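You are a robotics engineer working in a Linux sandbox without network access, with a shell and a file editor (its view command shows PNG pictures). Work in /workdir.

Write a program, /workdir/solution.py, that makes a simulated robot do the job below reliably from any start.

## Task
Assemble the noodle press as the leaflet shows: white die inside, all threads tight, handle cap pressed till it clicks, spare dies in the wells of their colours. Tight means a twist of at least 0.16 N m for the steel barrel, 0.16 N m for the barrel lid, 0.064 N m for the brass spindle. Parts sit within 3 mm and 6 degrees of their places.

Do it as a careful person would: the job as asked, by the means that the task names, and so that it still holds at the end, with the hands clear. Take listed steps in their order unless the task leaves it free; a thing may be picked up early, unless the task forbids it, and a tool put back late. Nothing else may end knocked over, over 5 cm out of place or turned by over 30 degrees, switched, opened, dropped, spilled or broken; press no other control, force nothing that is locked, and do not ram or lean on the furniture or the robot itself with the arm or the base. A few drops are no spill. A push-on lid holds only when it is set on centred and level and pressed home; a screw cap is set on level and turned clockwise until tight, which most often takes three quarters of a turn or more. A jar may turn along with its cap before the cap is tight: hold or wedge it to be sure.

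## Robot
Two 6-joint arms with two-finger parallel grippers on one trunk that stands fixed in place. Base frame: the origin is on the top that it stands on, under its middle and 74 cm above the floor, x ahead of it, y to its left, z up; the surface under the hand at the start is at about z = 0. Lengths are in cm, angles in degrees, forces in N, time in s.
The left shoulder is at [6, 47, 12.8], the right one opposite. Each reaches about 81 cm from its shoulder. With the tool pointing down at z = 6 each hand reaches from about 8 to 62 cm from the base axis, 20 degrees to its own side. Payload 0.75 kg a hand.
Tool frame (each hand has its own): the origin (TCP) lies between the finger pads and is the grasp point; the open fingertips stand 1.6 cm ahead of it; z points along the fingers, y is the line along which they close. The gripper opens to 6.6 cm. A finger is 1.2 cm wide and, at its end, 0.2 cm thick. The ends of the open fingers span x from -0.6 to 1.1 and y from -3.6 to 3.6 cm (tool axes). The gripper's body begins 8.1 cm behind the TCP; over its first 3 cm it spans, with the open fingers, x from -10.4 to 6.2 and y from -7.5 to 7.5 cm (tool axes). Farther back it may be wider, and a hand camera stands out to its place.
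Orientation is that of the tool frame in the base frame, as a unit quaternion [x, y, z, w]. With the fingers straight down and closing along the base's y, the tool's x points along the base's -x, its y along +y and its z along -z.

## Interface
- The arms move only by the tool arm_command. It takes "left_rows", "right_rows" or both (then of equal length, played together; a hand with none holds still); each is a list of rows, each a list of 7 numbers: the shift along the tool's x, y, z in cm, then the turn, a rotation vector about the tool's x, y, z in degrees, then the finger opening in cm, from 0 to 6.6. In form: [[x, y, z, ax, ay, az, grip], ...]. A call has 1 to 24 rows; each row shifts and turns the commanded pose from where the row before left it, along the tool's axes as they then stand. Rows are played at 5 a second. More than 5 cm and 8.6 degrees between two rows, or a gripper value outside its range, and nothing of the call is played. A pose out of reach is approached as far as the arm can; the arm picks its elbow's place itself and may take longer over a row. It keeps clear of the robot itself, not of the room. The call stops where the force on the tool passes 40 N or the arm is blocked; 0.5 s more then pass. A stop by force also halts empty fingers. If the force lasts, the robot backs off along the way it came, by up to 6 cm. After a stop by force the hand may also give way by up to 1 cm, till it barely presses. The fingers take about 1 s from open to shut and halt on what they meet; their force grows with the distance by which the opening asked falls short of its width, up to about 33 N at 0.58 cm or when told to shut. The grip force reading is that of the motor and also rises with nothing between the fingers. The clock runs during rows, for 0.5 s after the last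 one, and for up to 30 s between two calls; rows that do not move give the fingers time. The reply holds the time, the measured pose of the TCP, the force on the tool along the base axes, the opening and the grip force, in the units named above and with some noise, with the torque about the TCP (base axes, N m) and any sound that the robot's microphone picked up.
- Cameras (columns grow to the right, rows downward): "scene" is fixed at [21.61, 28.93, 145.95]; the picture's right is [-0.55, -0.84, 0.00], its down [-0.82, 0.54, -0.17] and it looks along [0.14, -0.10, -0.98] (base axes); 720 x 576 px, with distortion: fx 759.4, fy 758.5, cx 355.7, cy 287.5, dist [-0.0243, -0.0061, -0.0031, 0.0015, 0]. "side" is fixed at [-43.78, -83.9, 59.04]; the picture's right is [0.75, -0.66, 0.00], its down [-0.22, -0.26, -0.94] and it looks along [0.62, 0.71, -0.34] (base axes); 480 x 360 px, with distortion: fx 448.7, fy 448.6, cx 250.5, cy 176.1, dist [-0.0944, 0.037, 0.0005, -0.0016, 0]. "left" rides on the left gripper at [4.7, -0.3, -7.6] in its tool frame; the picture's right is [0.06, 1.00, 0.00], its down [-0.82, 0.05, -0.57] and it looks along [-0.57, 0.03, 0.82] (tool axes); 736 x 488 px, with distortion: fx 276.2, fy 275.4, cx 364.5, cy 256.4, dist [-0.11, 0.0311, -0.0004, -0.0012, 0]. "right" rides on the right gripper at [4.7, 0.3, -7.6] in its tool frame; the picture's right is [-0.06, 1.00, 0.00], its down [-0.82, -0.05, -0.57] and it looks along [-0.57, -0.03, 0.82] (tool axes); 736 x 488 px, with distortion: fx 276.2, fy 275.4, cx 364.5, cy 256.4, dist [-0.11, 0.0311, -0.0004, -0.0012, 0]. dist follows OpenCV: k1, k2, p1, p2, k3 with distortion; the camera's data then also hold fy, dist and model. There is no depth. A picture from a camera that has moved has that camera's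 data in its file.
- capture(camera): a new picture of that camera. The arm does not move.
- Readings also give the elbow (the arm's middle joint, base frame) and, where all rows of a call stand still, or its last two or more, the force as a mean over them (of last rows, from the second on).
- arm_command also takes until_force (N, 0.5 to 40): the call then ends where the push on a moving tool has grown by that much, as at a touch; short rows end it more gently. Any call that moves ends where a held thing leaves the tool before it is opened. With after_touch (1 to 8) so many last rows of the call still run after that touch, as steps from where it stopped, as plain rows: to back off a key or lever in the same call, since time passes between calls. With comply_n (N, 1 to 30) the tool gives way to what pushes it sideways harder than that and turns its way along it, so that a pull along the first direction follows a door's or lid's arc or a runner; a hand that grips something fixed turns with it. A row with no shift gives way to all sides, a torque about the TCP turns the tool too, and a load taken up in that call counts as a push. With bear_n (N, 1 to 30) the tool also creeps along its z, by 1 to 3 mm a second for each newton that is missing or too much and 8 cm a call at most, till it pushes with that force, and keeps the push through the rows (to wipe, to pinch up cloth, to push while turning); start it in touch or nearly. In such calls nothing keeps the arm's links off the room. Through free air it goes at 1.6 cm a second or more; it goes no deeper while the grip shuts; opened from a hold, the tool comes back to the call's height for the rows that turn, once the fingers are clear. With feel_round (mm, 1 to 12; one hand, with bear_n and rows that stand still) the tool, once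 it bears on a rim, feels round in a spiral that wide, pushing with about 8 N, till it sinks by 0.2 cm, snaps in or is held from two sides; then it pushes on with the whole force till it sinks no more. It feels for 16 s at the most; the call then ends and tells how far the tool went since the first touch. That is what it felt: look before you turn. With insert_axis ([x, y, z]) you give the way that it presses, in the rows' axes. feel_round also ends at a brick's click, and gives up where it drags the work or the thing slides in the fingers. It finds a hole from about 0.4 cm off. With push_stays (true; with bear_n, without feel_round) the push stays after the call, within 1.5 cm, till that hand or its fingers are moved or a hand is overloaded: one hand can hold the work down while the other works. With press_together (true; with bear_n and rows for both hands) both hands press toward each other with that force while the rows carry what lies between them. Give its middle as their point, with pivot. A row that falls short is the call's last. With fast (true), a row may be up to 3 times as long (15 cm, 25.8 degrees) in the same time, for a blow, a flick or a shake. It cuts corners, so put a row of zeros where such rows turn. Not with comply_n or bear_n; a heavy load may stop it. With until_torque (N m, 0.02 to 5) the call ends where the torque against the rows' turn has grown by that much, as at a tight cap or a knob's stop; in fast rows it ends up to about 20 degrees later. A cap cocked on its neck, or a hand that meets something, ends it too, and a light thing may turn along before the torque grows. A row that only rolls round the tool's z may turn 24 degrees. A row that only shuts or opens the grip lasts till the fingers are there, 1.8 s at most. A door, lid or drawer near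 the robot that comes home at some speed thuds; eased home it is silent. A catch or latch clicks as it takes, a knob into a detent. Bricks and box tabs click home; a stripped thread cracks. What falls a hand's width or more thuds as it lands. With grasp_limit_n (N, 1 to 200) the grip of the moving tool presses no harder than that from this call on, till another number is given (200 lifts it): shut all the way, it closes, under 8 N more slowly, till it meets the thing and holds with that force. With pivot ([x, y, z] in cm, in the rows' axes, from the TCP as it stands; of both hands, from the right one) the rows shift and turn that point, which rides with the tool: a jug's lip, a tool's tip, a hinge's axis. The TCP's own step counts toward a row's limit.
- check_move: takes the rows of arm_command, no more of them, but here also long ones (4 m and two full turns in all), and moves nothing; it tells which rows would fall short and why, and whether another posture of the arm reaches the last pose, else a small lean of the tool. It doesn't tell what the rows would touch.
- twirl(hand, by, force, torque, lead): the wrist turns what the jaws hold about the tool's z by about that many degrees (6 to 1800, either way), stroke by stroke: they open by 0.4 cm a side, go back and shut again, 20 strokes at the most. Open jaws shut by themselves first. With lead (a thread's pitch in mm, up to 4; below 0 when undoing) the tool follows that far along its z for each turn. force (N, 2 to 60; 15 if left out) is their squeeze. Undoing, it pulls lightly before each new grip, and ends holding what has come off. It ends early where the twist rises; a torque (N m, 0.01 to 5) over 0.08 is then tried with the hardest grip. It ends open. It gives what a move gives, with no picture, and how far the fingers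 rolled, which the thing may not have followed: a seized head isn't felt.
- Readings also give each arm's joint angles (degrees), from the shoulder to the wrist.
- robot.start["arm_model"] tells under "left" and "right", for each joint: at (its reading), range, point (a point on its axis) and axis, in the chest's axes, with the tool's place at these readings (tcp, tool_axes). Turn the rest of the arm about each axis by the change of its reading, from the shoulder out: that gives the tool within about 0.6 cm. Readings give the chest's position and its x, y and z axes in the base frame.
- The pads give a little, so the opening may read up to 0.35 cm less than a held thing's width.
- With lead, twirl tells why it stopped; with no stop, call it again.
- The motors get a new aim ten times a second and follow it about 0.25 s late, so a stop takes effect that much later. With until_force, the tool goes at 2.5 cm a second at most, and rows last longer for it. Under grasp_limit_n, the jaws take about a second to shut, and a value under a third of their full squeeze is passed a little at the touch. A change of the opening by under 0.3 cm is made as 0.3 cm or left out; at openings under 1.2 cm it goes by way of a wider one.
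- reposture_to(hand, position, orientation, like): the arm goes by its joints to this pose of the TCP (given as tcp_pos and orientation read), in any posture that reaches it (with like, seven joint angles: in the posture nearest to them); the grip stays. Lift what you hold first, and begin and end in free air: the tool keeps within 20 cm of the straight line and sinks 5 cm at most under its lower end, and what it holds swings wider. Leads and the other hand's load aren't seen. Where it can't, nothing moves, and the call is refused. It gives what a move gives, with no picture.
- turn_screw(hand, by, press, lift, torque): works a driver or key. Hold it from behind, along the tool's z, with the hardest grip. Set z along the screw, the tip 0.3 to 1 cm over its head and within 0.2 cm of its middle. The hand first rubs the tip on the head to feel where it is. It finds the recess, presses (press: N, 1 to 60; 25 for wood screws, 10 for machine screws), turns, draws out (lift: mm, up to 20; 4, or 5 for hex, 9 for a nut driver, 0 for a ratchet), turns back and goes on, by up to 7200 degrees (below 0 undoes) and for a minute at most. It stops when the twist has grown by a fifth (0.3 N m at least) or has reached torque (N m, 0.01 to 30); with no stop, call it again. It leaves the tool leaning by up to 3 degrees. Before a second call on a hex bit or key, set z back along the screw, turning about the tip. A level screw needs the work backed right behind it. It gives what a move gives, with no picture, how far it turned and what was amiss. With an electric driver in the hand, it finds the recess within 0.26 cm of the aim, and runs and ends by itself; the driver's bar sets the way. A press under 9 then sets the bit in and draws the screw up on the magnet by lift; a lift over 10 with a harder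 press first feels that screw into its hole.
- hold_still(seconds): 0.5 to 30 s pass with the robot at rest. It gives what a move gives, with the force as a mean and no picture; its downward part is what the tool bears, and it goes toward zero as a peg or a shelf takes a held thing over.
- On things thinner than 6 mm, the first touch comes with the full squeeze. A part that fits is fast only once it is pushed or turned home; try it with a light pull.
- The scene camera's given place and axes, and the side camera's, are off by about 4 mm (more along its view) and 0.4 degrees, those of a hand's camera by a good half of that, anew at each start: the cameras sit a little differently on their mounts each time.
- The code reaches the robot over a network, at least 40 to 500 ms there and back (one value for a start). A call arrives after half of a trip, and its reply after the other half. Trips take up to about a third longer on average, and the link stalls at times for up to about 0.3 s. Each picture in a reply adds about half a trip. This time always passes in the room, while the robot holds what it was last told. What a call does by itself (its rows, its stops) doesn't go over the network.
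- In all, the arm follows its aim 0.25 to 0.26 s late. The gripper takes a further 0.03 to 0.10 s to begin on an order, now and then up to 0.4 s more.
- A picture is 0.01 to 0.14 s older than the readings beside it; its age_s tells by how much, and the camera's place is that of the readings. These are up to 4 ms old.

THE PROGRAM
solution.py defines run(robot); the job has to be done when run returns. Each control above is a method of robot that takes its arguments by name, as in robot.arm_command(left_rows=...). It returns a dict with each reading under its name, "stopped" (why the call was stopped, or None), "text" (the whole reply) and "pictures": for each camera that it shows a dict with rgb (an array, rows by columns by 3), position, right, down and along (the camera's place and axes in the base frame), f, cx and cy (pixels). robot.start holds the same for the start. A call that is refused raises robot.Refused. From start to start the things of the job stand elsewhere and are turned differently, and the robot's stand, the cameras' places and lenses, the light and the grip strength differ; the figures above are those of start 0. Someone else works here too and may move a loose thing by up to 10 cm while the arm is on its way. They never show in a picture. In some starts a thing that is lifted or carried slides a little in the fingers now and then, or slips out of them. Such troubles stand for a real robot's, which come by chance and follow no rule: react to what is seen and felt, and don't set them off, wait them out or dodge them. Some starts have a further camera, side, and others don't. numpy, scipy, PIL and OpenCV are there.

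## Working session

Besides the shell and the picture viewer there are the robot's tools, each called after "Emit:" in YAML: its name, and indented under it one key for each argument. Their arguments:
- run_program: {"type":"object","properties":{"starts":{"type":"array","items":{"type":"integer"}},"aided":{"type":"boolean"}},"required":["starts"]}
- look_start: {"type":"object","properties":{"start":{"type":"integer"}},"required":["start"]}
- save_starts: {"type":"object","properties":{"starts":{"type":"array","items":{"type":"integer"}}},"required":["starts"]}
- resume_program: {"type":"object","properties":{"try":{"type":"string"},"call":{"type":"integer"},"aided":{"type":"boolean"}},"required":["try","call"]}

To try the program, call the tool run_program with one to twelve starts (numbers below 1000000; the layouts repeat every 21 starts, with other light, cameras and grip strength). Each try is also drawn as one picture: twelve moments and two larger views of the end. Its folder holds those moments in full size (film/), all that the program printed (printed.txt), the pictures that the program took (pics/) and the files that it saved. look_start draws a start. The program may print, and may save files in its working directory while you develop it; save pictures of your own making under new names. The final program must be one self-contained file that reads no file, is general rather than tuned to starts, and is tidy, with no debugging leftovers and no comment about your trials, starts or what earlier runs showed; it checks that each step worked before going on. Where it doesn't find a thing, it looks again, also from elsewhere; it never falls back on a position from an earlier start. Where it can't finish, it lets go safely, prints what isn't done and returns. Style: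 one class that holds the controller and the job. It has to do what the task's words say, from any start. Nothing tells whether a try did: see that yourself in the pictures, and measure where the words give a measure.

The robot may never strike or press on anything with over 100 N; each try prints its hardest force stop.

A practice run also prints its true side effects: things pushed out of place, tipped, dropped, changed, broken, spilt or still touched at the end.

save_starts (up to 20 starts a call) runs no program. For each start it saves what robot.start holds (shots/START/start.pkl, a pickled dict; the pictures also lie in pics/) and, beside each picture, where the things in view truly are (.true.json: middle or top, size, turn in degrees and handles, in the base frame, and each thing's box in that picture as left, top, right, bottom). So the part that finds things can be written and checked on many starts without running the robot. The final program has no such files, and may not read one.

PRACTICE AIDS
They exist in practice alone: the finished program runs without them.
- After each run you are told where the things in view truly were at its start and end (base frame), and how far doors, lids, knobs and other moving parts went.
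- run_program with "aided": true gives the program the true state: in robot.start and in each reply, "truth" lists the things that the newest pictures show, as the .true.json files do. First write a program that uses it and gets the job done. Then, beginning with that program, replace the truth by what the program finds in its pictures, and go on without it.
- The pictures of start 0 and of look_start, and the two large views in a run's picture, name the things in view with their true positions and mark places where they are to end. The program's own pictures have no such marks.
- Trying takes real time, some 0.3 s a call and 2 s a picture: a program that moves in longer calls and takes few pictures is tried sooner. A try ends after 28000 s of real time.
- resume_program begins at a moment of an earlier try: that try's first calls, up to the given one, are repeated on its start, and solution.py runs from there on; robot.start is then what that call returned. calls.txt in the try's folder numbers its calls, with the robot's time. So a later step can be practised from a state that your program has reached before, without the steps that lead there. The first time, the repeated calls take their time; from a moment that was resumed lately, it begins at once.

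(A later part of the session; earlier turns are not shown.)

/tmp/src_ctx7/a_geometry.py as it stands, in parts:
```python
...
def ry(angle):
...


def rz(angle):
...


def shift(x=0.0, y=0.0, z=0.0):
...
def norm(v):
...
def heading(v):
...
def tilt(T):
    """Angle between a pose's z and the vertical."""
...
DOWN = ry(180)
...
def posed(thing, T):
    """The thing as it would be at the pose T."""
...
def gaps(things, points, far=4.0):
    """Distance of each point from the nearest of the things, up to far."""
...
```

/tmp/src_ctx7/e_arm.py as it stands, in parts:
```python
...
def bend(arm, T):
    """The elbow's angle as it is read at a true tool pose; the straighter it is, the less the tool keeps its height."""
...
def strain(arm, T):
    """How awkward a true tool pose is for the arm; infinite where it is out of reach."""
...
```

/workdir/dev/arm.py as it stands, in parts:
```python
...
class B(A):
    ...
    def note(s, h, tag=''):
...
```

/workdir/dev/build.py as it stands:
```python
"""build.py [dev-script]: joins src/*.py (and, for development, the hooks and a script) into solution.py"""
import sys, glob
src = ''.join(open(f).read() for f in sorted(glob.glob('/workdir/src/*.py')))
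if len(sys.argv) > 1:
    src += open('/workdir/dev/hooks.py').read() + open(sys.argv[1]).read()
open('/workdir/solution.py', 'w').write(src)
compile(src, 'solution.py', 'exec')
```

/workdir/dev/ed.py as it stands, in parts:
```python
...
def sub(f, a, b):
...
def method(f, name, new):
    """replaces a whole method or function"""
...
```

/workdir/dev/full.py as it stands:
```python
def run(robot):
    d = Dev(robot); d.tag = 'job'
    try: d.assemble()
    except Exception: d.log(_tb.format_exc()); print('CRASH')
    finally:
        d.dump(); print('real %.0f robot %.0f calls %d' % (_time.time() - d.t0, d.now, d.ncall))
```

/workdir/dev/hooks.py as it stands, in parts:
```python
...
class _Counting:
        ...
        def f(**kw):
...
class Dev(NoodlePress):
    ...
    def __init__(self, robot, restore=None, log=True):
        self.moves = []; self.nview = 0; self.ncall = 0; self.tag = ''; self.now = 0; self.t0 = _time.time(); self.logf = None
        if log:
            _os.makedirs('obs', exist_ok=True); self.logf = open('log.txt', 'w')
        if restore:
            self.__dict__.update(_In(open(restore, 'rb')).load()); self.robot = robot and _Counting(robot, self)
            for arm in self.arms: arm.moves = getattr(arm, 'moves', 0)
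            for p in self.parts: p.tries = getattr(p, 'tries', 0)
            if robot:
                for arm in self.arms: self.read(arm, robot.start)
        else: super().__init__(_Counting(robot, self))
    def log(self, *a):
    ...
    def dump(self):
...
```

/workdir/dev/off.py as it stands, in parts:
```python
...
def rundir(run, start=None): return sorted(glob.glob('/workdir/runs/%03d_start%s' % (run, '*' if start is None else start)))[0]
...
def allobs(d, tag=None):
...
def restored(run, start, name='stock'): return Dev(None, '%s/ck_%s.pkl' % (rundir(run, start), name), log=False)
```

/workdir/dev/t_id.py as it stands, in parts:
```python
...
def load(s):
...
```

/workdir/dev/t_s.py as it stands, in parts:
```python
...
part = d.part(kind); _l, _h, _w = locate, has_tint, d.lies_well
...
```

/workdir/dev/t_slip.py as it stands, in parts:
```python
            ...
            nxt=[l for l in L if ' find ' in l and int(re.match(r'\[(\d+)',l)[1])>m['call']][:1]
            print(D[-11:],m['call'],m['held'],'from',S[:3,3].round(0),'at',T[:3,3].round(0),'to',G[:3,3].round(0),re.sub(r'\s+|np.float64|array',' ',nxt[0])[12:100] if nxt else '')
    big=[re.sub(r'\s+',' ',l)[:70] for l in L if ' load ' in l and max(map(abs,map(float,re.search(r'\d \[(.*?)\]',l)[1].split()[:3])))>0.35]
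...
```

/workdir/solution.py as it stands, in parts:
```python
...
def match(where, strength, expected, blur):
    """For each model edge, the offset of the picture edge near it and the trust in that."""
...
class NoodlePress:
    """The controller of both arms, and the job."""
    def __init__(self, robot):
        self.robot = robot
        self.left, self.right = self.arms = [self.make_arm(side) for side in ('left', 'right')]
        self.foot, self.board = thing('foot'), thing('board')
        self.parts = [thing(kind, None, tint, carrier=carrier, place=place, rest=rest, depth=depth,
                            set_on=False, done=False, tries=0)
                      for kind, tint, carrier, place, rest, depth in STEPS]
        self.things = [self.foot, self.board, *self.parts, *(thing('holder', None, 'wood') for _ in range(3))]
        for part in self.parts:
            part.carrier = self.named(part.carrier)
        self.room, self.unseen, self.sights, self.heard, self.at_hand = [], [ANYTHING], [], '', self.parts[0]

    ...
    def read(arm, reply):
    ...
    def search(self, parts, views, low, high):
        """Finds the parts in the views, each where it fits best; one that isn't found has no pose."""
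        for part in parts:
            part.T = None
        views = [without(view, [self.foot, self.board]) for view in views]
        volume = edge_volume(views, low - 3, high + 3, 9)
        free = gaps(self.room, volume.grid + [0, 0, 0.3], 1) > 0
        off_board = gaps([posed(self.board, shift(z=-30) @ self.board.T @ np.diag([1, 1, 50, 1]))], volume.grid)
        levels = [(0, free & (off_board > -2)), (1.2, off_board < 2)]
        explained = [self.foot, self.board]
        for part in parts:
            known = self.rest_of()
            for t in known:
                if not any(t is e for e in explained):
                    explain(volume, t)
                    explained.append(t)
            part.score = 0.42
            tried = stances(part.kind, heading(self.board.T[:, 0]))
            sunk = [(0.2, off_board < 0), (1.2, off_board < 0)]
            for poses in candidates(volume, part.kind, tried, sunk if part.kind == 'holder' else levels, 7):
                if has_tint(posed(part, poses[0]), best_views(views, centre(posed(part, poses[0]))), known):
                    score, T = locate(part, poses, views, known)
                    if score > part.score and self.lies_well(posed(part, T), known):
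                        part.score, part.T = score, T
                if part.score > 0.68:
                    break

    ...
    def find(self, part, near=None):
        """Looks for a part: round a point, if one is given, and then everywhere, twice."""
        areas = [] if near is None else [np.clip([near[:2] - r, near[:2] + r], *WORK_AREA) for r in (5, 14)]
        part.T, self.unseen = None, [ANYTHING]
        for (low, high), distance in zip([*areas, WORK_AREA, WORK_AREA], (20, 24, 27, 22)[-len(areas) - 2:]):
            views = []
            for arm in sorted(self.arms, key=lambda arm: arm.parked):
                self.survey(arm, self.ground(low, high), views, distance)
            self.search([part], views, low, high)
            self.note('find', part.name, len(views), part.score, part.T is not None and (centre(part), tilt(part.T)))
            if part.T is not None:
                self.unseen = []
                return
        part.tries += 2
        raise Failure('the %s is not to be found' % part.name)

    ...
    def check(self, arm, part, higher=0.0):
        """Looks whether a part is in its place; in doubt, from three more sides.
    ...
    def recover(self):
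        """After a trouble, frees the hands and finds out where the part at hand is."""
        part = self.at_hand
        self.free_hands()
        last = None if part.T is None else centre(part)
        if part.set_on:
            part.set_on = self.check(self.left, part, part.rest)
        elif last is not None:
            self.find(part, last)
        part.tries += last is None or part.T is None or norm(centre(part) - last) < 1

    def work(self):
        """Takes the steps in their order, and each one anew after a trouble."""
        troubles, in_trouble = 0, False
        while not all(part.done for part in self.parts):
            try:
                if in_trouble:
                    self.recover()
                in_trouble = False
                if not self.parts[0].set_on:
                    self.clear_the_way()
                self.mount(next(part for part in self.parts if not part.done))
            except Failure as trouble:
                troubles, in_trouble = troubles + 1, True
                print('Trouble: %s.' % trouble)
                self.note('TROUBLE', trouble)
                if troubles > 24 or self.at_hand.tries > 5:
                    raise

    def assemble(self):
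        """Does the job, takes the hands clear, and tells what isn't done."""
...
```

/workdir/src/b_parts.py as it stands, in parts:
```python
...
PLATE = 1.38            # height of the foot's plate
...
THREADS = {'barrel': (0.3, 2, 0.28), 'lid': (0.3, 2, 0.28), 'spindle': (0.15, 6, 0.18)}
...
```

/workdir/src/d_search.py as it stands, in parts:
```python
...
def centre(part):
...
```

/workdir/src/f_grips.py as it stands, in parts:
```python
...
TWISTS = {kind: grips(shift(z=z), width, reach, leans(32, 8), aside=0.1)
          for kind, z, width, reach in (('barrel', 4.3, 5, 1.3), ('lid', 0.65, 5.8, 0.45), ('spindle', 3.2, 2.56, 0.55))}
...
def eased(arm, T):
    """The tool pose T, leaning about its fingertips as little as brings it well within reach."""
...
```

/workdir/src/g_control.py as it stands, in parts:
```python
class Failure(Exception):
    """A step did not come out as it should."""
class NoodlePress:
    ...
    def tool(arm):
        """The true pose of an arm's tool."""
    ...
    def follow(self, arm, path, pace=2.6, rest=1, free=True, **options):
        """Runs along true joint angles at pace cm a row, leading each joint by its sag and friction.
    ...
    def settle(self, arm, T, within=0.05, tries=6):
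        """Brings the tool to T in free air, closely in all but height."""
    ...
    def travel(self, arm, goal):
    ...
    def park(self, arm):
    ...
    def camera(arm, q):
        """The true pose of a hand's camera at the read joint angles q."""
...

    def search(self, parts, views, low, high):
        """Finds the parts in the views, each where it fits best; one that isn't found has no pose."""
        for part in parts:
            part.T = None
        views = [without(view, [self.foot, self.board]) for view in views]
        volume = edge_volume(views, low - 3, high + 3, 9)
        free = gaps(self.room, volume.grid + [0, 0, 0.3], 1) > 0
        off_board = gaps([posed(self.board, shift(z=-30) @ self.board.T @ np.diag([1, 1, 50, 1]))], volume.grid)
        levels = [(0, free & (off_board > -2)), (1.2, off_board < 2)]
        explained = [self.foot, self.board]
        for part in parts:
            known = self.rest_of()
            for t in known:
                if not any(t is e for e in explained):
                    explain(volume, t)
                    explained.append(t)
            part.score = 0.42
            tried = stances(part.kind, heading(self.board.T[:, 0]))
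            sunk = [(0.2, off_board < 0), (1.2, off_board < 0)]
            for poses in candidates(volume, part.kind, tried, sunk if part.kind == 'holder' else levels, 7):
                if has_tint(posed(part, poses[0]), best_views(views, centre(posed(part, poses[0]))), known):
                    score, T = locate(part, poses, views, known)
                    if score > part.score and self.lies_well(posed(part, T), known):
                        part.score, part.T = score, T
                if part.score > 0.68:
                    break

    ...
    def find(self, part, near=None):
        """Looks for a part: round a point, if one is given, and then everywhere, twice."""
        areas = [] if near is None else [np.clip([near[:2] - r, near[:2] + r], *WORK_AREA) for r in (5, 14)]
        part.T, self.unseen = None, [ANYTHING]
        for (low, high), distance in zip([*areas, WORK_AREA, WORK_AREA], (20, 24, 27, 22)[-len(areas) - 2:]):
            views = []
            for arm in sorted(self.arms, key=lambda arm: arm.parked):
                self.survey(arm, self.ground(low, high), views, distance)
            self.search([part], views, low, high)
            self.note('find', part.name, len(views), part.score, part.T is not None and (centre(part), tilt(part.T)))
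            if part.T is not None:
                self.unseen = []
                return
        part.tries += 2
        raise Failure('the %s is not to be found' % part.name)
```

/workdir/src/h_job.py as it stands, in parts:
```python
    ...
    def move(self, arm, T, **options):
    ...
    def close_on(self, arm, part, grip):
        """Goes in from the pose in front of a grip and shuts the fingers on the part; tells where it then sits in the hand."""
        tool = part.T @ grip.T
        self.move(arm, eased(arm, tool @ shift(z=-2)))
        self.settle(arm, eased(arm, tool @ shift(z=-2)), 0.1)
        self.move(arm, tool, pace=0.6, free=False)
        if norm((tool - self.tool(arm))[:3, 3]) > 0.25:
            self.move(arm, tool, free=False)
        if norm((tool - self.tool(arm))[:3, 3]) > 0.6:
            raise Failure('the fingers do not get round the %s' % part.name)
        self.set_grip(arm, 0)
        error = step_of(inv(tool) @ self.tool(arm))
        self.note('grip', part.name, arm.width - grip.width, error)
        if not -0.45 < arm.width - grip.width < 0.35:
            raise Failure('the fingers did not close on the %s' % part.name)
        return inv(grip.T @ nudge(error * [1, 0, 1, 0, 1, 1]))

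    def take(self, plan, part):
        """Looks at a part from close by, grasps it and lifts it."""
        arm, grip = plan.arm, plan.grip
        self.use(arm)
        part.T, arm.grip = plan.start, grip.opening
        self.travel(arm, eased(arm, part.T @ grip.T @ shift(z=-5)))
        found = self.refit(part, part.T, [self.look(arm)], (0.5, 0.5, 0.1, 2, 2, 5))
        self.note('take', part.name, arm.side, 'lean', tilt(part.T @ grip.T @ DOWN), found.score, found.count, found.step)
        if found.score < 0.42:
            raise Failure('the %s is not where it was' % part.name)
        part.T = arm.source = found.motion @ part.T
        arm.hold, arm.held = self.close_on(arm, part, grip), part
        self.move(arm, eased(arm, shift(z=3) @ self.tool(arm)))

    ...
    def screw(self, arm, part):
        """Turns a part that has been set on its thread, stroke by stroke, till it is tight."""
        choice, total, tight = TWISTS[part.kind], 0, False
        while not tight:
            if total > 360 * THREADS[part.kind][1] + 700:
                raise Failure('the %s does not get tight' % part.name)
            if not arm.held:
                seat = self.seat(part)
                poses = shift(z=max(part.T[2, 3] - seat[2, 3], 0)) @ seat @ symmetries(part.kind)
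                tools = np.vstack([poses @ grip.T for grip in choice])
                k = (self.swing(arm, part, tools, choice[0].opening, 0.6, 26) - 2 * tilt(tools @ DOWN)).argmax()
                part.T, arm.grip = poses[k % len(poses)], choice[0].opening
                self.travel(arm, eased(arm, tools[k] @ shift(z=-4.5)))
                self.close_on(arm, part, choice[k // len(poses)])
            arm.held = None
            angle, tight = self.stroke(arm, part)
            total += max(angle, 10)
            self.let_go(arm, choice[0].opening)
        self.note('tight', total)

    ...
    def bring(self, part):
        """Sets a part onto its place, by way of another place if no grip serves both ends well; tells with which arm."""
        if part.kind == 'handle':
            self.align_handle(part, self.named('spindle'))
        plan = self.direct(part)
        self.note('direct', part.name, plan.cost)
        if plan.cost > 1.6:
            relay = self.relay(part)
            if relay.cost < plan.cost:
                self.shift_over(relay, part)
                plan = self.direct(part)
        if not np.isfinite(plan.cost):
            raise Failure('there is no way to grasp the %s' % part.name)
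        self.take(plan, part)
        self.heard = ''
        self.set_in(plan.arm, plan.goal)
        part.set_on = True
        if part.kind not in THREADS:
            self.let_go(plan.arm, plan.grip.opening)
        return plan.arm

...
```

```bash
cd /workdir
grep -h "\] take " runs/02[56]_start*/log.txt | python3 -c "
import sys,re,numpy as np
R={}
for l in sys.stdin:
    m=re.search(r'take ([a-z ]+) (left|right) lean (\S+) (\S+) (\d+) \[(.*)\]',l); s=np.array(m[6].split(),float)
    R.setdefault(m[1].split()[-1],[]).append((float(m[4]),np.linalg.norm(s[:2])))
for k,v in R.items():
    v=np.array(sorted(v)); print(k,len(v),' '.join('%.2f/%.1f'%tuple(x) for x in v[:12]),'median',np.median(v[:,0]))
"
cat > dev/x12.py <<'EOF'
def run(robot):
    d = Dev(robot); arm = d.left; d.unseen = []; d.park(d.right); arm.parked = False
    rng = np.random.default_rng(int(abs(robot.start['left_tcp_pos'][1]) * 100)); out = []
    def err(T): return (d.tool(arm) - T)[:3, 3]
    def trim(T, gain=1.0, **kw):
        q = arm.q + arm.offset; lever = norm((d.tool(arm)[:3, 3] - arm.shoulder)[:2])
        d.follow(arm, np.array([q, q + [0, gain * np.degrees(err(T)[2] / lever), 0, 0, 0, 0]]), free=False, **kw)
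    try:
        n = 0
        while n < 36:
            T = shift(42, rng.choice([3.8, 8.8]), rng.uniform(15.5, 18.5)) @ rz(rng.uniform(0, 360)) @ ry(rng.choice([0, 8, 16, 24])) @ DOWN @ shift(z=-1.1)
            if not (strain(arm, T) < 0.6 and 26 < bend(arm, T) < 31): continue
            d.travel(arm, eased(arm, T @ shift(z=-4.5)))
            d.move(arm, eased(arm, T @ shift(z=-2))); d.settle(arm, eased(arm, T @ shift(z=-2)), 0.1)
            d.move(arm, T, pace=0.6, free=False); E = [err(T)]
            for k in range(3):
                [lambda: d.move(arm, T, free=False), lambda: trim(T), lambda: trim(T, rest=3)][n % 3]()
                E.append(err(T))
            out.append((n % 3, np.array(E))); n += 1
            d.move(arm, eased(arm, T @ shift(z=-4.5)))
    except Exception: d.log(_tb.format_exc()); print('CRASH')
    _pickle.dump(out, open('trim.pkl', 'wb')); d.dump()
EOF
python3 dev/build.py dev/x12.py
```

```text
bowl 19 0.09/0.3 0.75/0.0 0.75/0.0 0.76/0.0 0.76/0.0 0.78/0.0 0.78/0.0 0.78/0.0 0.79/0.0 0.79/0.0 0.80/0.0 0.80/0.0 median 0.79
pillar 39 0.49/0.1 0.53/0.1 0.55/0.0 0.58/0.0 0.59/0.1 0.60/0.0 0.61/0.0 0.61/0.0 0.62/0.0 0.62/0.2 0.64/0.1 0.65/0.0 median 0.68
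bridge 19 0.71/0.0 0.74/0.0 0.75/0.0 0.76/0.0 0.76/0.0 0.76/0.0 0.76/0.0 0.76/0.1 0.77/0.0 0.78/0.0 0.78/0.0 0.78/0.0 median 0.78
die 74 0.39/0.2 0.50/0.3 0.63/0.2 0.70/0.1 0.77/0.1 0.78/0.0 0.78/0.1 0.79/0.0 0.80/0.4 0.81/0.0 0.81/0.0 0.81/0.1 median 0.86
barrel 17 0.69/0.0 0.69/0.0 0.71/0.0 0.75/0.1 0.76/0.0 0.78/0.0 0.78/0.1 0.79/0.0 0.80/0.0 0.80/0.1 0.81/0.0 0.81/0.0 median 0.8
piston 23 0.12/0.4 0.61/0.1 0.62/0.1 0.71/0.1 0.72/0.0 0.72/0.0 0.72/0.0 0.72/0.1 0.75/0.0 0.76/0.0 0.76/0.0 0.76/0.0 median 0.76
lid 35 0.05/0.4 0.07/1.1 0.09/0.1 0.44/0.3 0.72/0.1 0.74/0.0 0.74/0.1 0.75/0.0 0.75/0.1 0.75/0.1 0.75/0.1 0.75/0.1 median 0.78
spindle 59 0.05/0.1 0.06/0.3 0.09/0.4 0.10/0.5 0.14/0.2 0.17/0.3 0.17/0.4 0.18/0.4 0.18/0.9 0.19/0.3 0.21/0.2 0.21/0.7 median 0.5
handle 24 0.68/0.1 0.68/0.1 0.70/0.0 0.70/0.2 0.71/0.2 0.72/0.0 0.74/0.1 0.75/0.1 0.75/0.2 0.75/0.2 0.75/0.3 0.77/0.0 median 0.77
cap 21 0.66/0.0 0.66/0.0 0.66/0.0 0.66/0.3 0.69/0.1 0.71/0.0 0.72/0.1 0.72/0.2 0.72/0.3 0.73/0.1 0.73/0.1 0.74/0.0 median 0.73
```

Emit:
run_program:
  starts: [7,11,5]

```text
start 7: the program ran to its end; ended at 624 s after 292 calls; force stops 0; side effects: none; picture: runs/028_start7/film.png
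truly, at the start (base frame, cm): noodle bowl middle [43.0, 25.6, 3.3], turned -177.0 degrees; steel pillar middle [45.5, 43.4, 3.5], turned 84.0 degrees; steel pillar middle [29.7, 22.4, 4.7], turned -57.0 degrees; press bridge middle [40.5, 35.8, 2.1], turned 0.0 degrees; white noodle die middle [25.6, 35.2, 2.0], turned -74.0 degrees; red noodle die middle [36.7, -29.4, 2.0], turned -111.0 degrees; green noodle die middle [52.7, -17.8, 1.5], turned -109.0 degrees; yellow noodle die middle [28.3, -32.5, 2.0], turned -104.0 degrees; orange piston middle [16.2, 34.6, 2.6], turned -114.0 degrees; cross handle middle [46.9, -28.4, 1.8], turned -6.0 degrees; steel barrel middle [17.7, 18.0, 4.1], turned 98.0 degrees; barrel lid middle [32.5, -21.8, 2.4], turned 93.0 degrees; brass spindle middle [34.8, -14.3, 2.5], turned 88.0 degrees; handle cap middle [25.8, -25.2, 2.0], turned -87.0 degrees; press foot middle [39.1, 3.8, 2.6], turned -90.0 degrees; pastry board middle [34.5, 3.8, 1.7], turned -90.0 degrees
truly, at the end (base frame, cm): noodle bowl middle [43.0, 25.6, 3.3], turned -177.0 degrees; steel pillar middle [45.5, 43.4, 3.5], turned 84.0 degrees; steel pillar middle [29.7, 22.4, 4.7], turned -57.0 degrees; press bridge middle [40.5, 35.8, 2.1], turned 0.0 degrees; white noodle die middle [25.6, 35.2, 2.0], turned -74.0 degrees; red noodle die middle [36.7, -29.4, 2.0], turned -111.0 degrees; green noodle die middle [52.7, -17.8, 1.5], turned -109.0 degrees; yellow noodle die middle [28.3, -32.5, 2.0], turned -104.0 degrees; orange piston middle [16.2, 34.6, 2.6], turned -114.0 degrees; cross handle middle [46.9, -28.4, 1.8], turned -6.0 degrees; steel barrel middle [17.7, 18.0, 4.1], turned 98.0 degrees; barrel lid middle [32.5, -21.8, 2.4], turned 93.0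 degrees; brass spindle middle [34.8, -14.3, 2.5], turned 88.0 degrees; handle cap middle [25.8, -25.2, 2.0], turned -87.0 degrees; yellow t-shirt middle [31.6, -46.1, 1.2], its own corners (two of the hem, then the upper outer ends) [[19.1, -39.1, 0.2], [20.4, -38.7, 1.2], [29.2, -47.2, 1.6], [29.7, -48.8, 0.5]], the middle of its top edge [21.9, -53.3, 0.9], 25% lying open; press foot middle [39.1, 3.8, 2.6], turned -90.0 degrees

start 11: the program ran to its end; ended at 639 s after 300 calls; force stops 0; side effects: none; picture: runs/028_start11/film.png
truly, at the start (base frame, cm): noodle bowl middle [43.5, 28.3, 3.3], turned -90.0 degrees; steel pillar middle [49.4, 37.7, 4.7], turned 163.0 degrees; steel pillar middle [35.5, 25.6, 4.7], turned -175.0 degrees; press bridge middle [38.2, 47.6, 1.7], turned -19.0 degrees; white noodle die middle [18.9, 38.7, 2.0], turned -63.0 degrees; red noodle die middle [52.9, 1.9, 1.5], turned -52.0 degrees; green noodle die middle [28.6, -23.0, 2.0], turned -8.0 degrees; yellow noodle die middle [23.6, -3.9, 2.0], turned -70.0 degrees; orange piston middle [26.6, 30.8, 3.1], turned 171.0 degrees; cross handle middle [36.1, -17.8, 1.8], turned 115.0 degrees; steel barrel middle [16.2, 23.0, 3.8], turned 126.0 degrees; barrel lid middle [52.8, -9.1, 2.0], turned -50.0 degrees; brass spindle middle [51.2, -20.0, 2.5], turned 107.0 degrees; handle cap middle [23.6, -10.0, 2.0], turned 69.0 degrees; press foot middle [39.1, 8.8, 2.6], turned -90.0 degrees; pastry board middle [34.5, 8.8, 1.7], turned -90.0 degrees
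truly, at the end (base frame, cm): noodle bowl middle [43.5, 28.3, 3.3], turned -90.0 degrees; steel pillar middle [49.4, 37.7, 4.7], turned 163.0 degrees; steel pillar middle [35.5, 25.6, 4.7], turned -175.0 degrees; press bridge middle [38.2, 47.6, 1.7], turned -19.0 degrees; white noodle die middle [18.9, 38.7, 2.0], turned -63.0 degrees; red noodle die middle [52.9, 1.9, 1.5], turned -52.0 degrees; green noodle die middle [28.6, -23.0, 2.0], turned -8.0 degrees; yellow noodle die middle [23.6, -3.9, 2.0], turned -70.0 degrees; orange piston middle [26.6, 30.8, 3.1], turned 171.0 degrees; cross handle middle [36.1, -17.8, 1.8], turned 115.0 degrees; steel barrel middle [16.2, 23.0, 3.8], turned 126.0 degrees; barrel lid middle [52.8, -9.1, 2.0], turned -50.0 degrees; brass spindle middle [51.2, -20.0, 2.5], turned 107.0 degrees; handle cap middle [23.6, -10.0, 2.0], turned 69.0 degrees; yellow t-shirt middle [31.6, -41.1, 1.2], its own corners (two of the hem, then the upper outer ends) [[19.1, -34.1, 0.2], [20.4, -33.7, 1.2], [29.2, -42.2, 1.6], [29.7, -43.8, 0.5]], the middle of its top edge [21.9, -48.3, 0.9], 25% lying open; press foot middle [39.1, 8.8, 2.6], turned -90.0 degrees

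start 5: the program ran to its end; ended at 635 s after 291 calls; force stops 0; side effects: none; picture: runs/028_start5/film.png
truly, at the start (base frame, cm): noodle bowl middle [43.5, 23.3, 3.3], turned -90.0 degrees; steel pillar middle [35.0, 22.2, 4.7], turned -114.0 degrees; steel pillar middle [35.4, 43.3, 3.5], turned 24.0 degrees; press bridge middle [40.5, 35.8, 2.1], turned 0.0 degrees; white noodle die middle [16.9, 34.2, 1.7], turned 49.0 degrees; red noodle die middle [18.4, -12.2, 2.0], turned 36.0 degrees; green noodle die middle [27.5, -10.8, 2.0], turned 78.0 degrees; yellow noodle die middle [35.0, -10.8, 2.0], turned -175.0 degrees; orange piston middle [25.9, 26.3, 3.1], turned -177.0 degrees; cross handle middle [28.9, -21.3, 1.8], turned 86.0 degrees; steel barrel middle [13.7, 19.6, 2.9], turned -49.0 degrees; barrel lid middle [46.9, -15.5, 2.4], turned -146.0 degrees; brass spindle middle [47.2, -29.9, 2.5], turned 48.0 degrees; handle cap middle [39.8, -35.1, 0.8], turned 55.0 degrees; press foot middle [39.1, 3.8, 2.6], turned -90.0 degrees; pastry board middle [34.5, 3.8, 1.7], turned -90.0 degrees
truly, at the end (base frame, cm): noodle bowl middle [43.5, 23.3, 3.3], turned -90.0 degrees; steel pillar middle [35.0, 22.2, 4.7], turned -114.0 degrees; steel pillar middle [35.4, 43.3, 3.5], turned 24.0 degrees; press bridge middle [40.5, 35.8, 2.1], turned 0.0 degrees; white noodle die middle [16.9, 34.2, 1.7], turned 49.0 degrees; red noodle die middle [18.4, -12.2, 2.0], turned 36.0 degrees; green noodle die middle [27.5, -10.8, 2.0], turned 78.0 degrees; yellow noodle die middle [35.0, -10.8, 2.0], turned -175.0 degrees; orange piston middle [25.9, 26.3, 3.1], turned -177.0 degrees; cross handle middle [28.9, -21.3, 1.8],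 turned 86.0 degrees; steel barrel middle [13.7, 19.6, 2.9], turned -49.0 degrees; barrel lid middle [46.9, -15.5, 2.4], turned -146.0 degrees; brass spindle middle [47.2, -29.9, 2.5], turned 48.0 degrees; handle cap middle [39.8, -35.1, 0.8], turned 55.0 degrees; yellow t-shirt middle [31.6, -46.1, 1.2], its own corners (two of the hem, then the upper outer ends) [[19.1, -39.1, 0.2], [20.4, -38.7, 1.2], [29.2, -47.2, 1.6], [29.7, -48.8, 0.5]], the middle of its top edge [21.9, -53.3, 0.9], 25% lying open; press foot middle [39.1, 3.8, 2.6], turned -90.0 degrees
```

```bash
cd /workdir && python3 -c "
import pickle,glob,numpy as np
np.set_printoptions(precision=2,suppress=True)
O=sum((pickle.load(open(f,'rb')) for f in glob.glob('runs/028_start*/trim.pkl')),[])
for v in range(3):
    E=np.array([e for n,e in O if n==v]); print(v,len(E),'z rms',np.sqrt((E[...,2]**2).mean(0)),'mean',E[...,2].mean(0),'max',np.abs(E[...,2]).max(0),'lat rms',np.sqrt((E[...,:2]**2).sum(-1).mean(0)))
    big=np.abs(E[:,0,2])>0.2; print('   from big',big.sum(),np.sqrt((E[big][...,2]**2).mean(0)))
"
```

```text
0 36 z rms [0.19 0.24 0.29 0.22] mean [-0.03  0.11  0.08  0.01] max [0.49 0.63 0.97 0.52] lat rms [0.09 0.08 0.07 0.08]
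   from big 9 [0.33 0.1  0.29 0.25]
1 36 z rms [0.25 0.17 0.22 0.22] mean [-0.04 -0.   -0.01  0.  ] max [0.53 0.53 0.68 0.49] lat rms [0.09 0.13 0.17 0.22]
   from big 15 [0.35 0.2  0.13 0.24]
2 36 z rms [0.25 0.18 0.2  0.21] mean [-0.05 -0.05 -0.   -0.  ] max [0.65 0.44 0.59 0.59] lat rms [0.08 0.12 0.14 0.16]
   from big 13 [0.38 0.23 0.17 0.16]
```

```bash
cd /workdir/dev && cat > /tmp/e5.py <<'EOF'
from ed import *
sub('h', '''        self.move(arm, tool, pace=0.6, free=False)
        if norm((tool - self.tool(arm))[:3, 3]) > 0.25:
            self.move(arm, tool, free=False)
        if norm((tool - self.tool(arm))[:3, 3]) > 0.6:
            raise Failure('the fingers do not get round the %s' % part.name)
''', '''        for allowed in (0.25, 0.3, 0.4, 0.6):
            self.move(arm, tool, pace=0.6, free=False)
            if norm((tool - self.tool(arm))[:3, 3]) < allowed:
                break
        else:
            raise Failure('the fingers do not get round the %s' % part.name)
''')
sub('h', "        if found.score < 0.42:\n            raise Failure('the %s is not where", "        if found.score < max(0.4, 0.7 * part.score):\n            raise Failure('the %s is not where")
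# parts that have toppled, or lie on the foot
method('d', 'stances', '''
def stances(kind, board_yaw, toppled):
    """The ways in which a part may be turned as it lies about: flat, propped on the board's edge or, if asked, toppled."""
    if kind in ('bridge', 'handle'):
        return [rz(a) for a in range(0, 180, 6)]
    if kind in ('pillar', 'spindle'):
        return [rz(0), *(rz(a) @ ry(90) for a in range(0, 180 if kind == 'pillar' else 360, 12))]
    if toppled:
        return [rz(a) @ ry(lean) for a in range(0, 360, 20) for lean in (20, 40, 65, 90)]
    if kind in ('die', 'piston', 'lid', 'barrel'):
        return [rz(0), *(rz(board_yaw + a) @ ry(lean) for a in range(0, 360, 90) for lean in (17, 30))]
    return [rz(0)]
''')
sub('g', "    def search(self, parts, views, low, high):", "    def search(self, parts, views, low, high, toppled=False):")
sub('g', "tried = stances(part.kind, heading(self.board.T[:, 0]))", "tried = stances(part.kind, heading(self.board.T[:, 0]), toppled)")
sub('g', '''        levels = [(0, free & (off_board > -2)), (1.2, off_board < 2)]
''', '''        on_foot = gaps([self.foot], volume.grid + [0, 0, 2]) < 0
        levels = [(0, free & (off_board > -2)), (1.2, off_board < 2), (1.4 + PLATE, on_foot)]
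''')
sub('g', '''            self.search([part], views, low, high)
            self.note('find', part.name, len(views), part.score, part.T is not None and (centre(part), tilt(part.T)))
            if part.T is not None:
                self.unseen = []
                return
''', '''            for toppled in (False, True):
                self.search([part], views, low, high, toppled)
                self.note('find', part.name, len(views), part.score, part.T is not None and (centre(part), tilt(part.T)))
                if part.T is not None:
                    self.unseen = []
                    return
''')
EOF
PYTHONPATH=. python3 /tmp/e5.py; cat t_s.py; grep -h "\] find" ../runs/02[56]_start*/log.txt | sed 's/array//; s/np.float64//' | cut -c1-100 | awk '{$1="";$2="";print}' | head -60
```

```text
"""t_s.py RUN START CK kind [v0 v1]: candidates of a search, offline"""
exec(open("/workdir/dev/off.py").read())
run, s, ck, kind = int(sys.argv[1]), sys.argv[2], sys.argv[3], sys.argv[4]
d = restored(run, s, ck); D = rundir(run, s)
V = [obs(D, k) for k in range(int(sys.argv[5]), int(sys.argv[6]) + 1)] if len(sys.argv) > 5 else [v for v in allobs(D) if v.o.call <= int(ck)]
for v in V: v.arm = d.left if v.o.side == 'left' else d.right; v.T = d.camera(v.arm, v.q)
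part = d.part(kind); _l, _h, _w = locate, has_tint, d.lies_well
def has_tint(p, *a):
    r = _h(p, *a); c = colour(p, *a) + 1; print('cand', centre(p), 'tilt %.0f' % tilt(p.T), r, np.log(c[1:] / c[0])); return r
def locate(p, *a):
    r = _l(p, *a); print('   score %.2f' % r[0], r[1] is not None and (centre(posed(p, r[1])), round(tilt(r[1])), _w(posed(p, r[1]), a[-1]))); return r
t = time.time(); d.search([part], V, *WORK_AREA); print(len(V), part.score, time.time() - t)
  find spindle 5 0.58 (([ 45.57, -21.37, 2.45]), (90.54675398975995))
  find spindle 6 0.55 (([12.57, 4.97, 1.08]), (92.51539001205825))
  find spindle 5 0.48 (([ 30.72, -13.07, 2.45]), (91.43749141596574))
  find red die 7 0.80 (([ 38.69, -15.33, 1.96]), (2.146409618663736))
  find bowl 5 0.74 (([36.9 , 29.91, 3.2 ]), (0.17954321955494984))
  find yellow die 7 0.81 (([32.82, 2.28, 3.49]), (25.034118134857604))
  find yellow die 7 0.82 (([33.02, 2.26, 3.31]), (2.959955729395241))
  find piston 5 0.73 (([26.09, 25.94, 3.08]), (0.14492449481835518))
  find piston 5 0.73 (([26. , 25.78, 3.04]), (0.22050933595520422))
  find piston 5 0.73 (([26.18, 25.56, 3.06]), (0.21072095536812124))
  find piston 5 0.71 (([26.33, 25.65, 3.06]), (0.043874647565431475))
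  find spindle 5 0.50 (([ 45.61, -29.53, 2.55]), (90.31265627574975))
  find spindle 4 0.42 False
  find spindle 11 0.54 (([32.92, 19.81, 4.11]), (19.304206477735033))
  find spindle 5 0.42 False
  find spindle 7 0.52 (([31.21, 18.49, 4.25]), (11.60341244703178))
  find spindle 5 0.42 False
  find spindle 8 0.60 (([32.41, 18.92, 4.18]), (14.249237963622647))
  find spindle 5 0.42 False
  find spindle 8 0.42 False
  find spindle 24 0.42 False
  find spindle 24 0.42 False
  find spindle 4 0.42 False
  find spindle 10 0.42 False
  find spindle 24 0.42 False
  find spindle 24 0.43 (([ 45.94, -20.46, 3.89]), (13.34359816555703))
  find spindle 5 0.42 (([ 45.44, -21.55, 2.43]), (12.003058572730405))
  find spindle 5 0.42 False
  find spindle 6 0.42 False
  find spindle 24 0.42 False
  find spindle 24 0.42 False
  find lid 4 0.79 (([25.69, 5.64, 2.28]), (0.6662320313639207))
  find bridge 5 0.77 (([40.78, 35.48, 2.05]), (0.09576597356098292))
  find lid 5 0.76 (([ 40.85, -23.69, 2.35]), (0.15779893308810367))
  find lid 4 0.42 False
  find lid 9 0.42 False
  find lid 24 0.42 False
  find lid 23 0.42 False
  find spindle 5 0.44 (([ 44.91, -16.52, 2.43]), (4.411120250012409))
  find spindle 5 0.46 (([ 44.81, -16.47, 2.41]), (8.910216511887658))
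  find spindle 5 0.46 (([ 44.72, -16.59, 2.4 ]), (4.2568810203148715))
  find spindle 6 0.44 (([ 44.64, -16.74, 2.46]), (2.682321804157649))
  find spindle 5 0.45 (([ 44.59, -16.65, 2.41]), (4.219042162358635))
  find spindle 5 0.44 (([ 44.5 , -16.68, 2.44]), (4.124752400982412))
  find spindle 6 0.44 (([ 44.41, -16.82, 2.44]), (0.4123477219180656))
  find spindle 7 0.42 False
  find spindle 7 0.49 (([ 43.51, -15.28, 4.02]), (13.321185036924486))
  find spindle 6 0.42 False
  find spindle 7 0.61 (([ 44.42, -16.86, 2.5 ]), (7.700176548675677))
  find spindle 5 0.42 (([ 44.29, -16.77, 2.55]), (2.909033979037629))
  find spindle 6 0.45 (([ 44.19, -16.91, 2.43]), (2.908976562293625))
  find spindle 4 0.42 False
  find spindle 8 0.43 (([ 44.09, -16.93, 2.46]), (3.3140081418278458))
  find spindle 5 0.45 (([ 44.32, -16.92, 2.4 ]), (15.058267718714204))
  find spindle 7 0.44 (([ 44.11, -16.87, 2.44]), (6.751546238447482))
  find spindle 7 0.43 (([ 44.09, -16.89, 2.43]), (4.046526481829155))
  find spindle 7 0.42 (([ 44.12, -16.86, 2.44]), (7.763115429048847))
  find lid 5 0.73 (([23.17, -1.26, 3.19]), (19.374108542118865))
  find red die 4 0.42 False
  find red die 8 0.42 False
```

```bash
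cd /workdir/dev && cat > /tmp/e6.py <<'EOF'
from ed import *
sub('g', "            part.score = 0.42\n", "            part.score = 0.42 if part.kind in ('pillar', 'spindle') else 0.58 if toppled else 0.5\n")
sub('g', '''        areas = [] if near is None else [np.clip''', '''        areas = [] if near is None or part.tries > 3 else [np.clip''')
sub('h', "if troubles > 24 or self.at_hand.tries > 5:", "if troubles > 30 or self.at_hand.tries > 7:")
sub('h', "        part.tries += 2\n" if False else "            part.set_on = self.check(self.left, part, part.rest)\n", "            part.set_on = self.check(self.left, part, part.rest) or part.turned > 300\n")
sub('g', "set_on=False, done=False, tries=0)", "set_on=False, turned=0, done=False, tries=0)")
sub('g', "        part.tries += 2\n", "        part.tries += 3\n")
open('/workdir/src/i_run.py', 'w').write('''

def run(robot):
    NoodlePress(robot).assemble()
''')
EOF
PYTHONPATH=. python3 /tmp/e6.py; cat > build.py <<'EOF'
"""build.py [dev-script]: joins src/*.py (and, for development, the hooks and a script) into solution.py"""
import sys, glob, re
src = ''.join(open(f).read() for f in sorted(glob.glob('/workdir/src/*.py')))
if len(sys.argv) > 1:
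    src += open('/workdir/dev/hooks.py').read() + open(sys.argv[1]).read()
else:
    src = ''.join(l for l in src.splitlines(True) if not re.match(r'\s*self\.note\(', l))
open('/workdir/solution.py', 'w').write(src)
compile(src, 'solution.py', 'exec')
EOF
cat mock2.py | head -60; grep -h "\] tight" ../runs/02[56]_start*/log.txt | awk '{printf "%d ", $4}'
```

```text
"""mock2.py layouts... : the whole job against a perfect, contact-free fake robot, with the parts where real runs found them"""
exec(open("/workdir/dev/off.py").read())
import os
def layout(s):
    f = '/workdir/out/layout%d.pkl' % s
    if not os.path.exists(f):
        if s in (5, 9, 13):
            old = _In(open(rundir(10, s) + '/ck_stock2.pkl', 'rb')).load(); L = [(t.name, t.T) for t in old['things']]
        else:
            d = rundir(9, s); E = end(d); arms = {a.side: a for a in E['arms']}; V = [v for v in allobs(d) if v.o.tag in ('cal', 'survey')]
            for a in arms.values(): a.root = shift(*a.shoulder)
            for v in V: v.T = NoodlePress.camera(arms[v.o.side], v.q)
            n = NoodlePress(Record(start=pickle.load(open(f'/workdir/shots/{s}/start.pkl', 'rb')))); n.foot.T = E['foot']; n.board.T = T = n.foot.T @ shift(-7.2, .3, -n.foot.T[2, 3])
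            n.board.T = fit([n.board], V, T, [1, 1, 1e-3, 1e-3, 1e-3, 2], [n.foot], (10, 6, 4, 2, 1)).motion @ T; n.room = surroundings(n.board.T)
            n.search([t for kind in PLAINEST_FIRST for t in n.things if t.kind == kind], V, *WORK_AREA); L = [(t.name, t.T) for t in n.things]
        pickle.dump(L, open(f, 'wb'))
    return pickle.load(open(f, 'rb'))
class Fake:
    Refused = ValueError
    def __init__(self, s): self.start = pickle.load(open(f'/workdir/shots/{s}/start.pkl', 'rb')); self.t = 0; self.heard = None
    def bind(self, d): self.d = d; self.aim = {a.side: a.aim.copy() for a in d.arms}; self.w = {a.side: a.width for a in d.arms}
    def reply(self):
        r = {'time': self.t, 'stopped': None, 'text': 'ok'}
        for a in self.d.arms:
            q = inverse(a.nominal, self.aim[a.side]); T = forward(a.nominal, q - trail(q, 0)); s = a.side
            r.update({s + '_tcp_pos': T[:3, 3], s + '_orientation': Rotation.from_matrix(T[:3, :3]).as_quat(), s + '_width': self.w[s], s + '_force': np.zeros(3), s + '_torque': np.zeros(3)})
        return r
    def arm_command(self, **kw):
        for s in ('left', 'right'):
            for row in kw.get(s + '_rows', []): self.aim[s] = self.aim[s] @ nudge(row[:6]); self.w[s] = row[6] or self.width; self.t += 0.2
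        self.t += 0.7; return self.reply()
class Mock(Dev):
    def get_bearings(self):
        L = list(layout(self.s))
        for t in self.things:
            k = next((k for k, (n, T) in enumerate(L) if n == t.name), None)
            if k is not None: t.T = L.pop(k)[1]
        self.room, self.unseen = surroundings(self.board.T), []
        for a in self.arms: self.park(a)
        globals()['fit'] = lambda *a, **k: Record(motion=np.eye(4), step=np.zeros(6), score=0.8, count=200)
    def look(self, arm): return Record(T=self.camera(arm, arm.q))
    def close_on(self, arm, part, grip): self.robot._r.width = grip.width; return super().close_on(arm, part, grip)
    def stroke(self, arm, part):
        a, _ = super().stroke(arm, part); part.total = getattr(part, 'total', 0) + a; return a, part.total >= 360 * THREADS[part.kind][1] + 20
    def press_home(self, arm, cap):
        self.robot._r.width = 0
        try: super().press_home(arm, cap)
        except Failure: self.heard = 'snap'
    def find(self, part, near=None): raise Failure('mock: ' + part.name + ' lost')
    def relay(self, *a):
        t = time.time(); r = super().relay(*a); self.log('planned relay', r.cost, '%.0fs' % (time.time() - t)); return r
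_fit = fit; _trail = trail
def trail(q, play): return _trail(q, 0)
for s in map(int, sys.argv[1:]):
    fit = _fit; layout(s); os.makedirs('/tmp/mock%d' % s, exist_ok=True); os.chdir('/tmp/mock%d' % s)
    f = Fake(s); d = Mock(f); f.bind(d); d.s = s; t = time.time(); d.assemble(); print(s, 'cpu %.0f robot %.0f calls %d' % (time.time() - t, d.now, d.ncall))
728 752 13 733 725 2168 732 727 1210 728 735 2128 732 734 732 741 2168 257 740 730 726 733 2124 728 729 2215 731 747 2184 731 753 2181 730 727 2199 737 737 123 733 359 2193 726 744 2184 727 728 2188 
```

```bash
cd /workdir/dev && cat > /tmp/e7.py <<'EOF'
from ed import *
sub('h', "        choice, total, tight = TWISTS[part.kind], 0, False\n", "        choice, tight = TWISTS[part.kind], False\n")
sub('h', "            if total > 360 * THREADS", "            if part.turned > 360 * THREADS")
sub('h', "            total += max(angle, 10)\n", "            part.turned += max(angle, 10)\n")
sub('h', "self.note('tight', total)", "self.note('tight', part.turned)")
sub('h', "        part.set_on = True\n", "        part.set_on, part.turned = True, 0\n")
EOF
PYTHONPATH=. python3 /tmp/e7.py; sed -i "s/for p in self.parts: p.tries = getattr(p, 'tries', 0)/for p in self.parts: p.tries, p.turned = getattr(p, 'tries', 0), getattr(p, 'turned', 0)/" hooks.py; sed -i "s/            if k is not None: t.T = L.pop(k)\[1\]/            if k is not None: t.T, t.score = L.pop(k)[1], 0.7/" mock2.py; timeout 550 python3 mock2.py 5 13 2>&1 | tail -8; cat > /tmp/f1.py <<'EOF'
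exec(open("/workdir/dev/off.py").read())
# toppled search must not find mirages where the part is absent, nor take too long
d=restored(26,11,112) if glob.glob(rundir(26,11)+'/ck_112.pkl') else restored(26,11,min(int(f.split('_')[-1][:-4]) for f in glob.glob(rundir(26,11)+'/ck_*.pkl')))
V=[v for v in allobs(rundir(26,11)) if v.o.call<=d.ncall]
for v in V: v.arm = d.left if v.o.side == 'left' else d.right; v.T = d.camera(v.arm, v.q)
for name in ('barrel','cap','white die','lid','piston','bowl'):
    p=d.part(name); T=p.T; t=time.time(); c=centre(p)[:2]
    d.search([p],V,c-14,c+14,True); print(name,'%.0fs'%(time.time()-t),p.score,p.T is not None and (centre(p)-centre(posed(p,T)),tilt(p.T))); p.T=T
EOF
python3 /tmp/f1.py
```

```text
The press is assembled.
5 cpu 52 robot 1574 calls 664
The press is assembled.
13 cpu 63 robot 1418 calls 572
barrel 5s 0.6973879758162201 (array([-0.01,  0.01,  0.03]), np.float64(23.185418275568296))
cap 4s 0.6859193856285424 (array([-0., -0.,  0.]), np.float64(1.589350788623377))
white die 3s 0.8592844725508308 (array([-0.  ,  0.01, -0.04]), np.float64(3.1128203017370213))
lid 5s 0.7102826923490563 (array([-0.  ,  0.  , -0.01]), np.float64(17.490364320971178))
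piston 5s 0.7037155057670006 (array([ 0.01, -0.02, -0.03]), np.float64(0.19619894537533744))
bowl 5s 0.7420016653397489 (array([ 0.01, -0.01, -0.01]), np.float64(0.4391597549828403))
```

```bash
cd /workdir && python3 dev/build.py dev/full.py && df -h /workdir | tail -1 && free -m | head -2
```

```text
/dev/vda        252G  6.0G   76G   8% /
               total        used        free      shared  buff/cache   available
Mem:            3984         310        3741          13         113        3674
```

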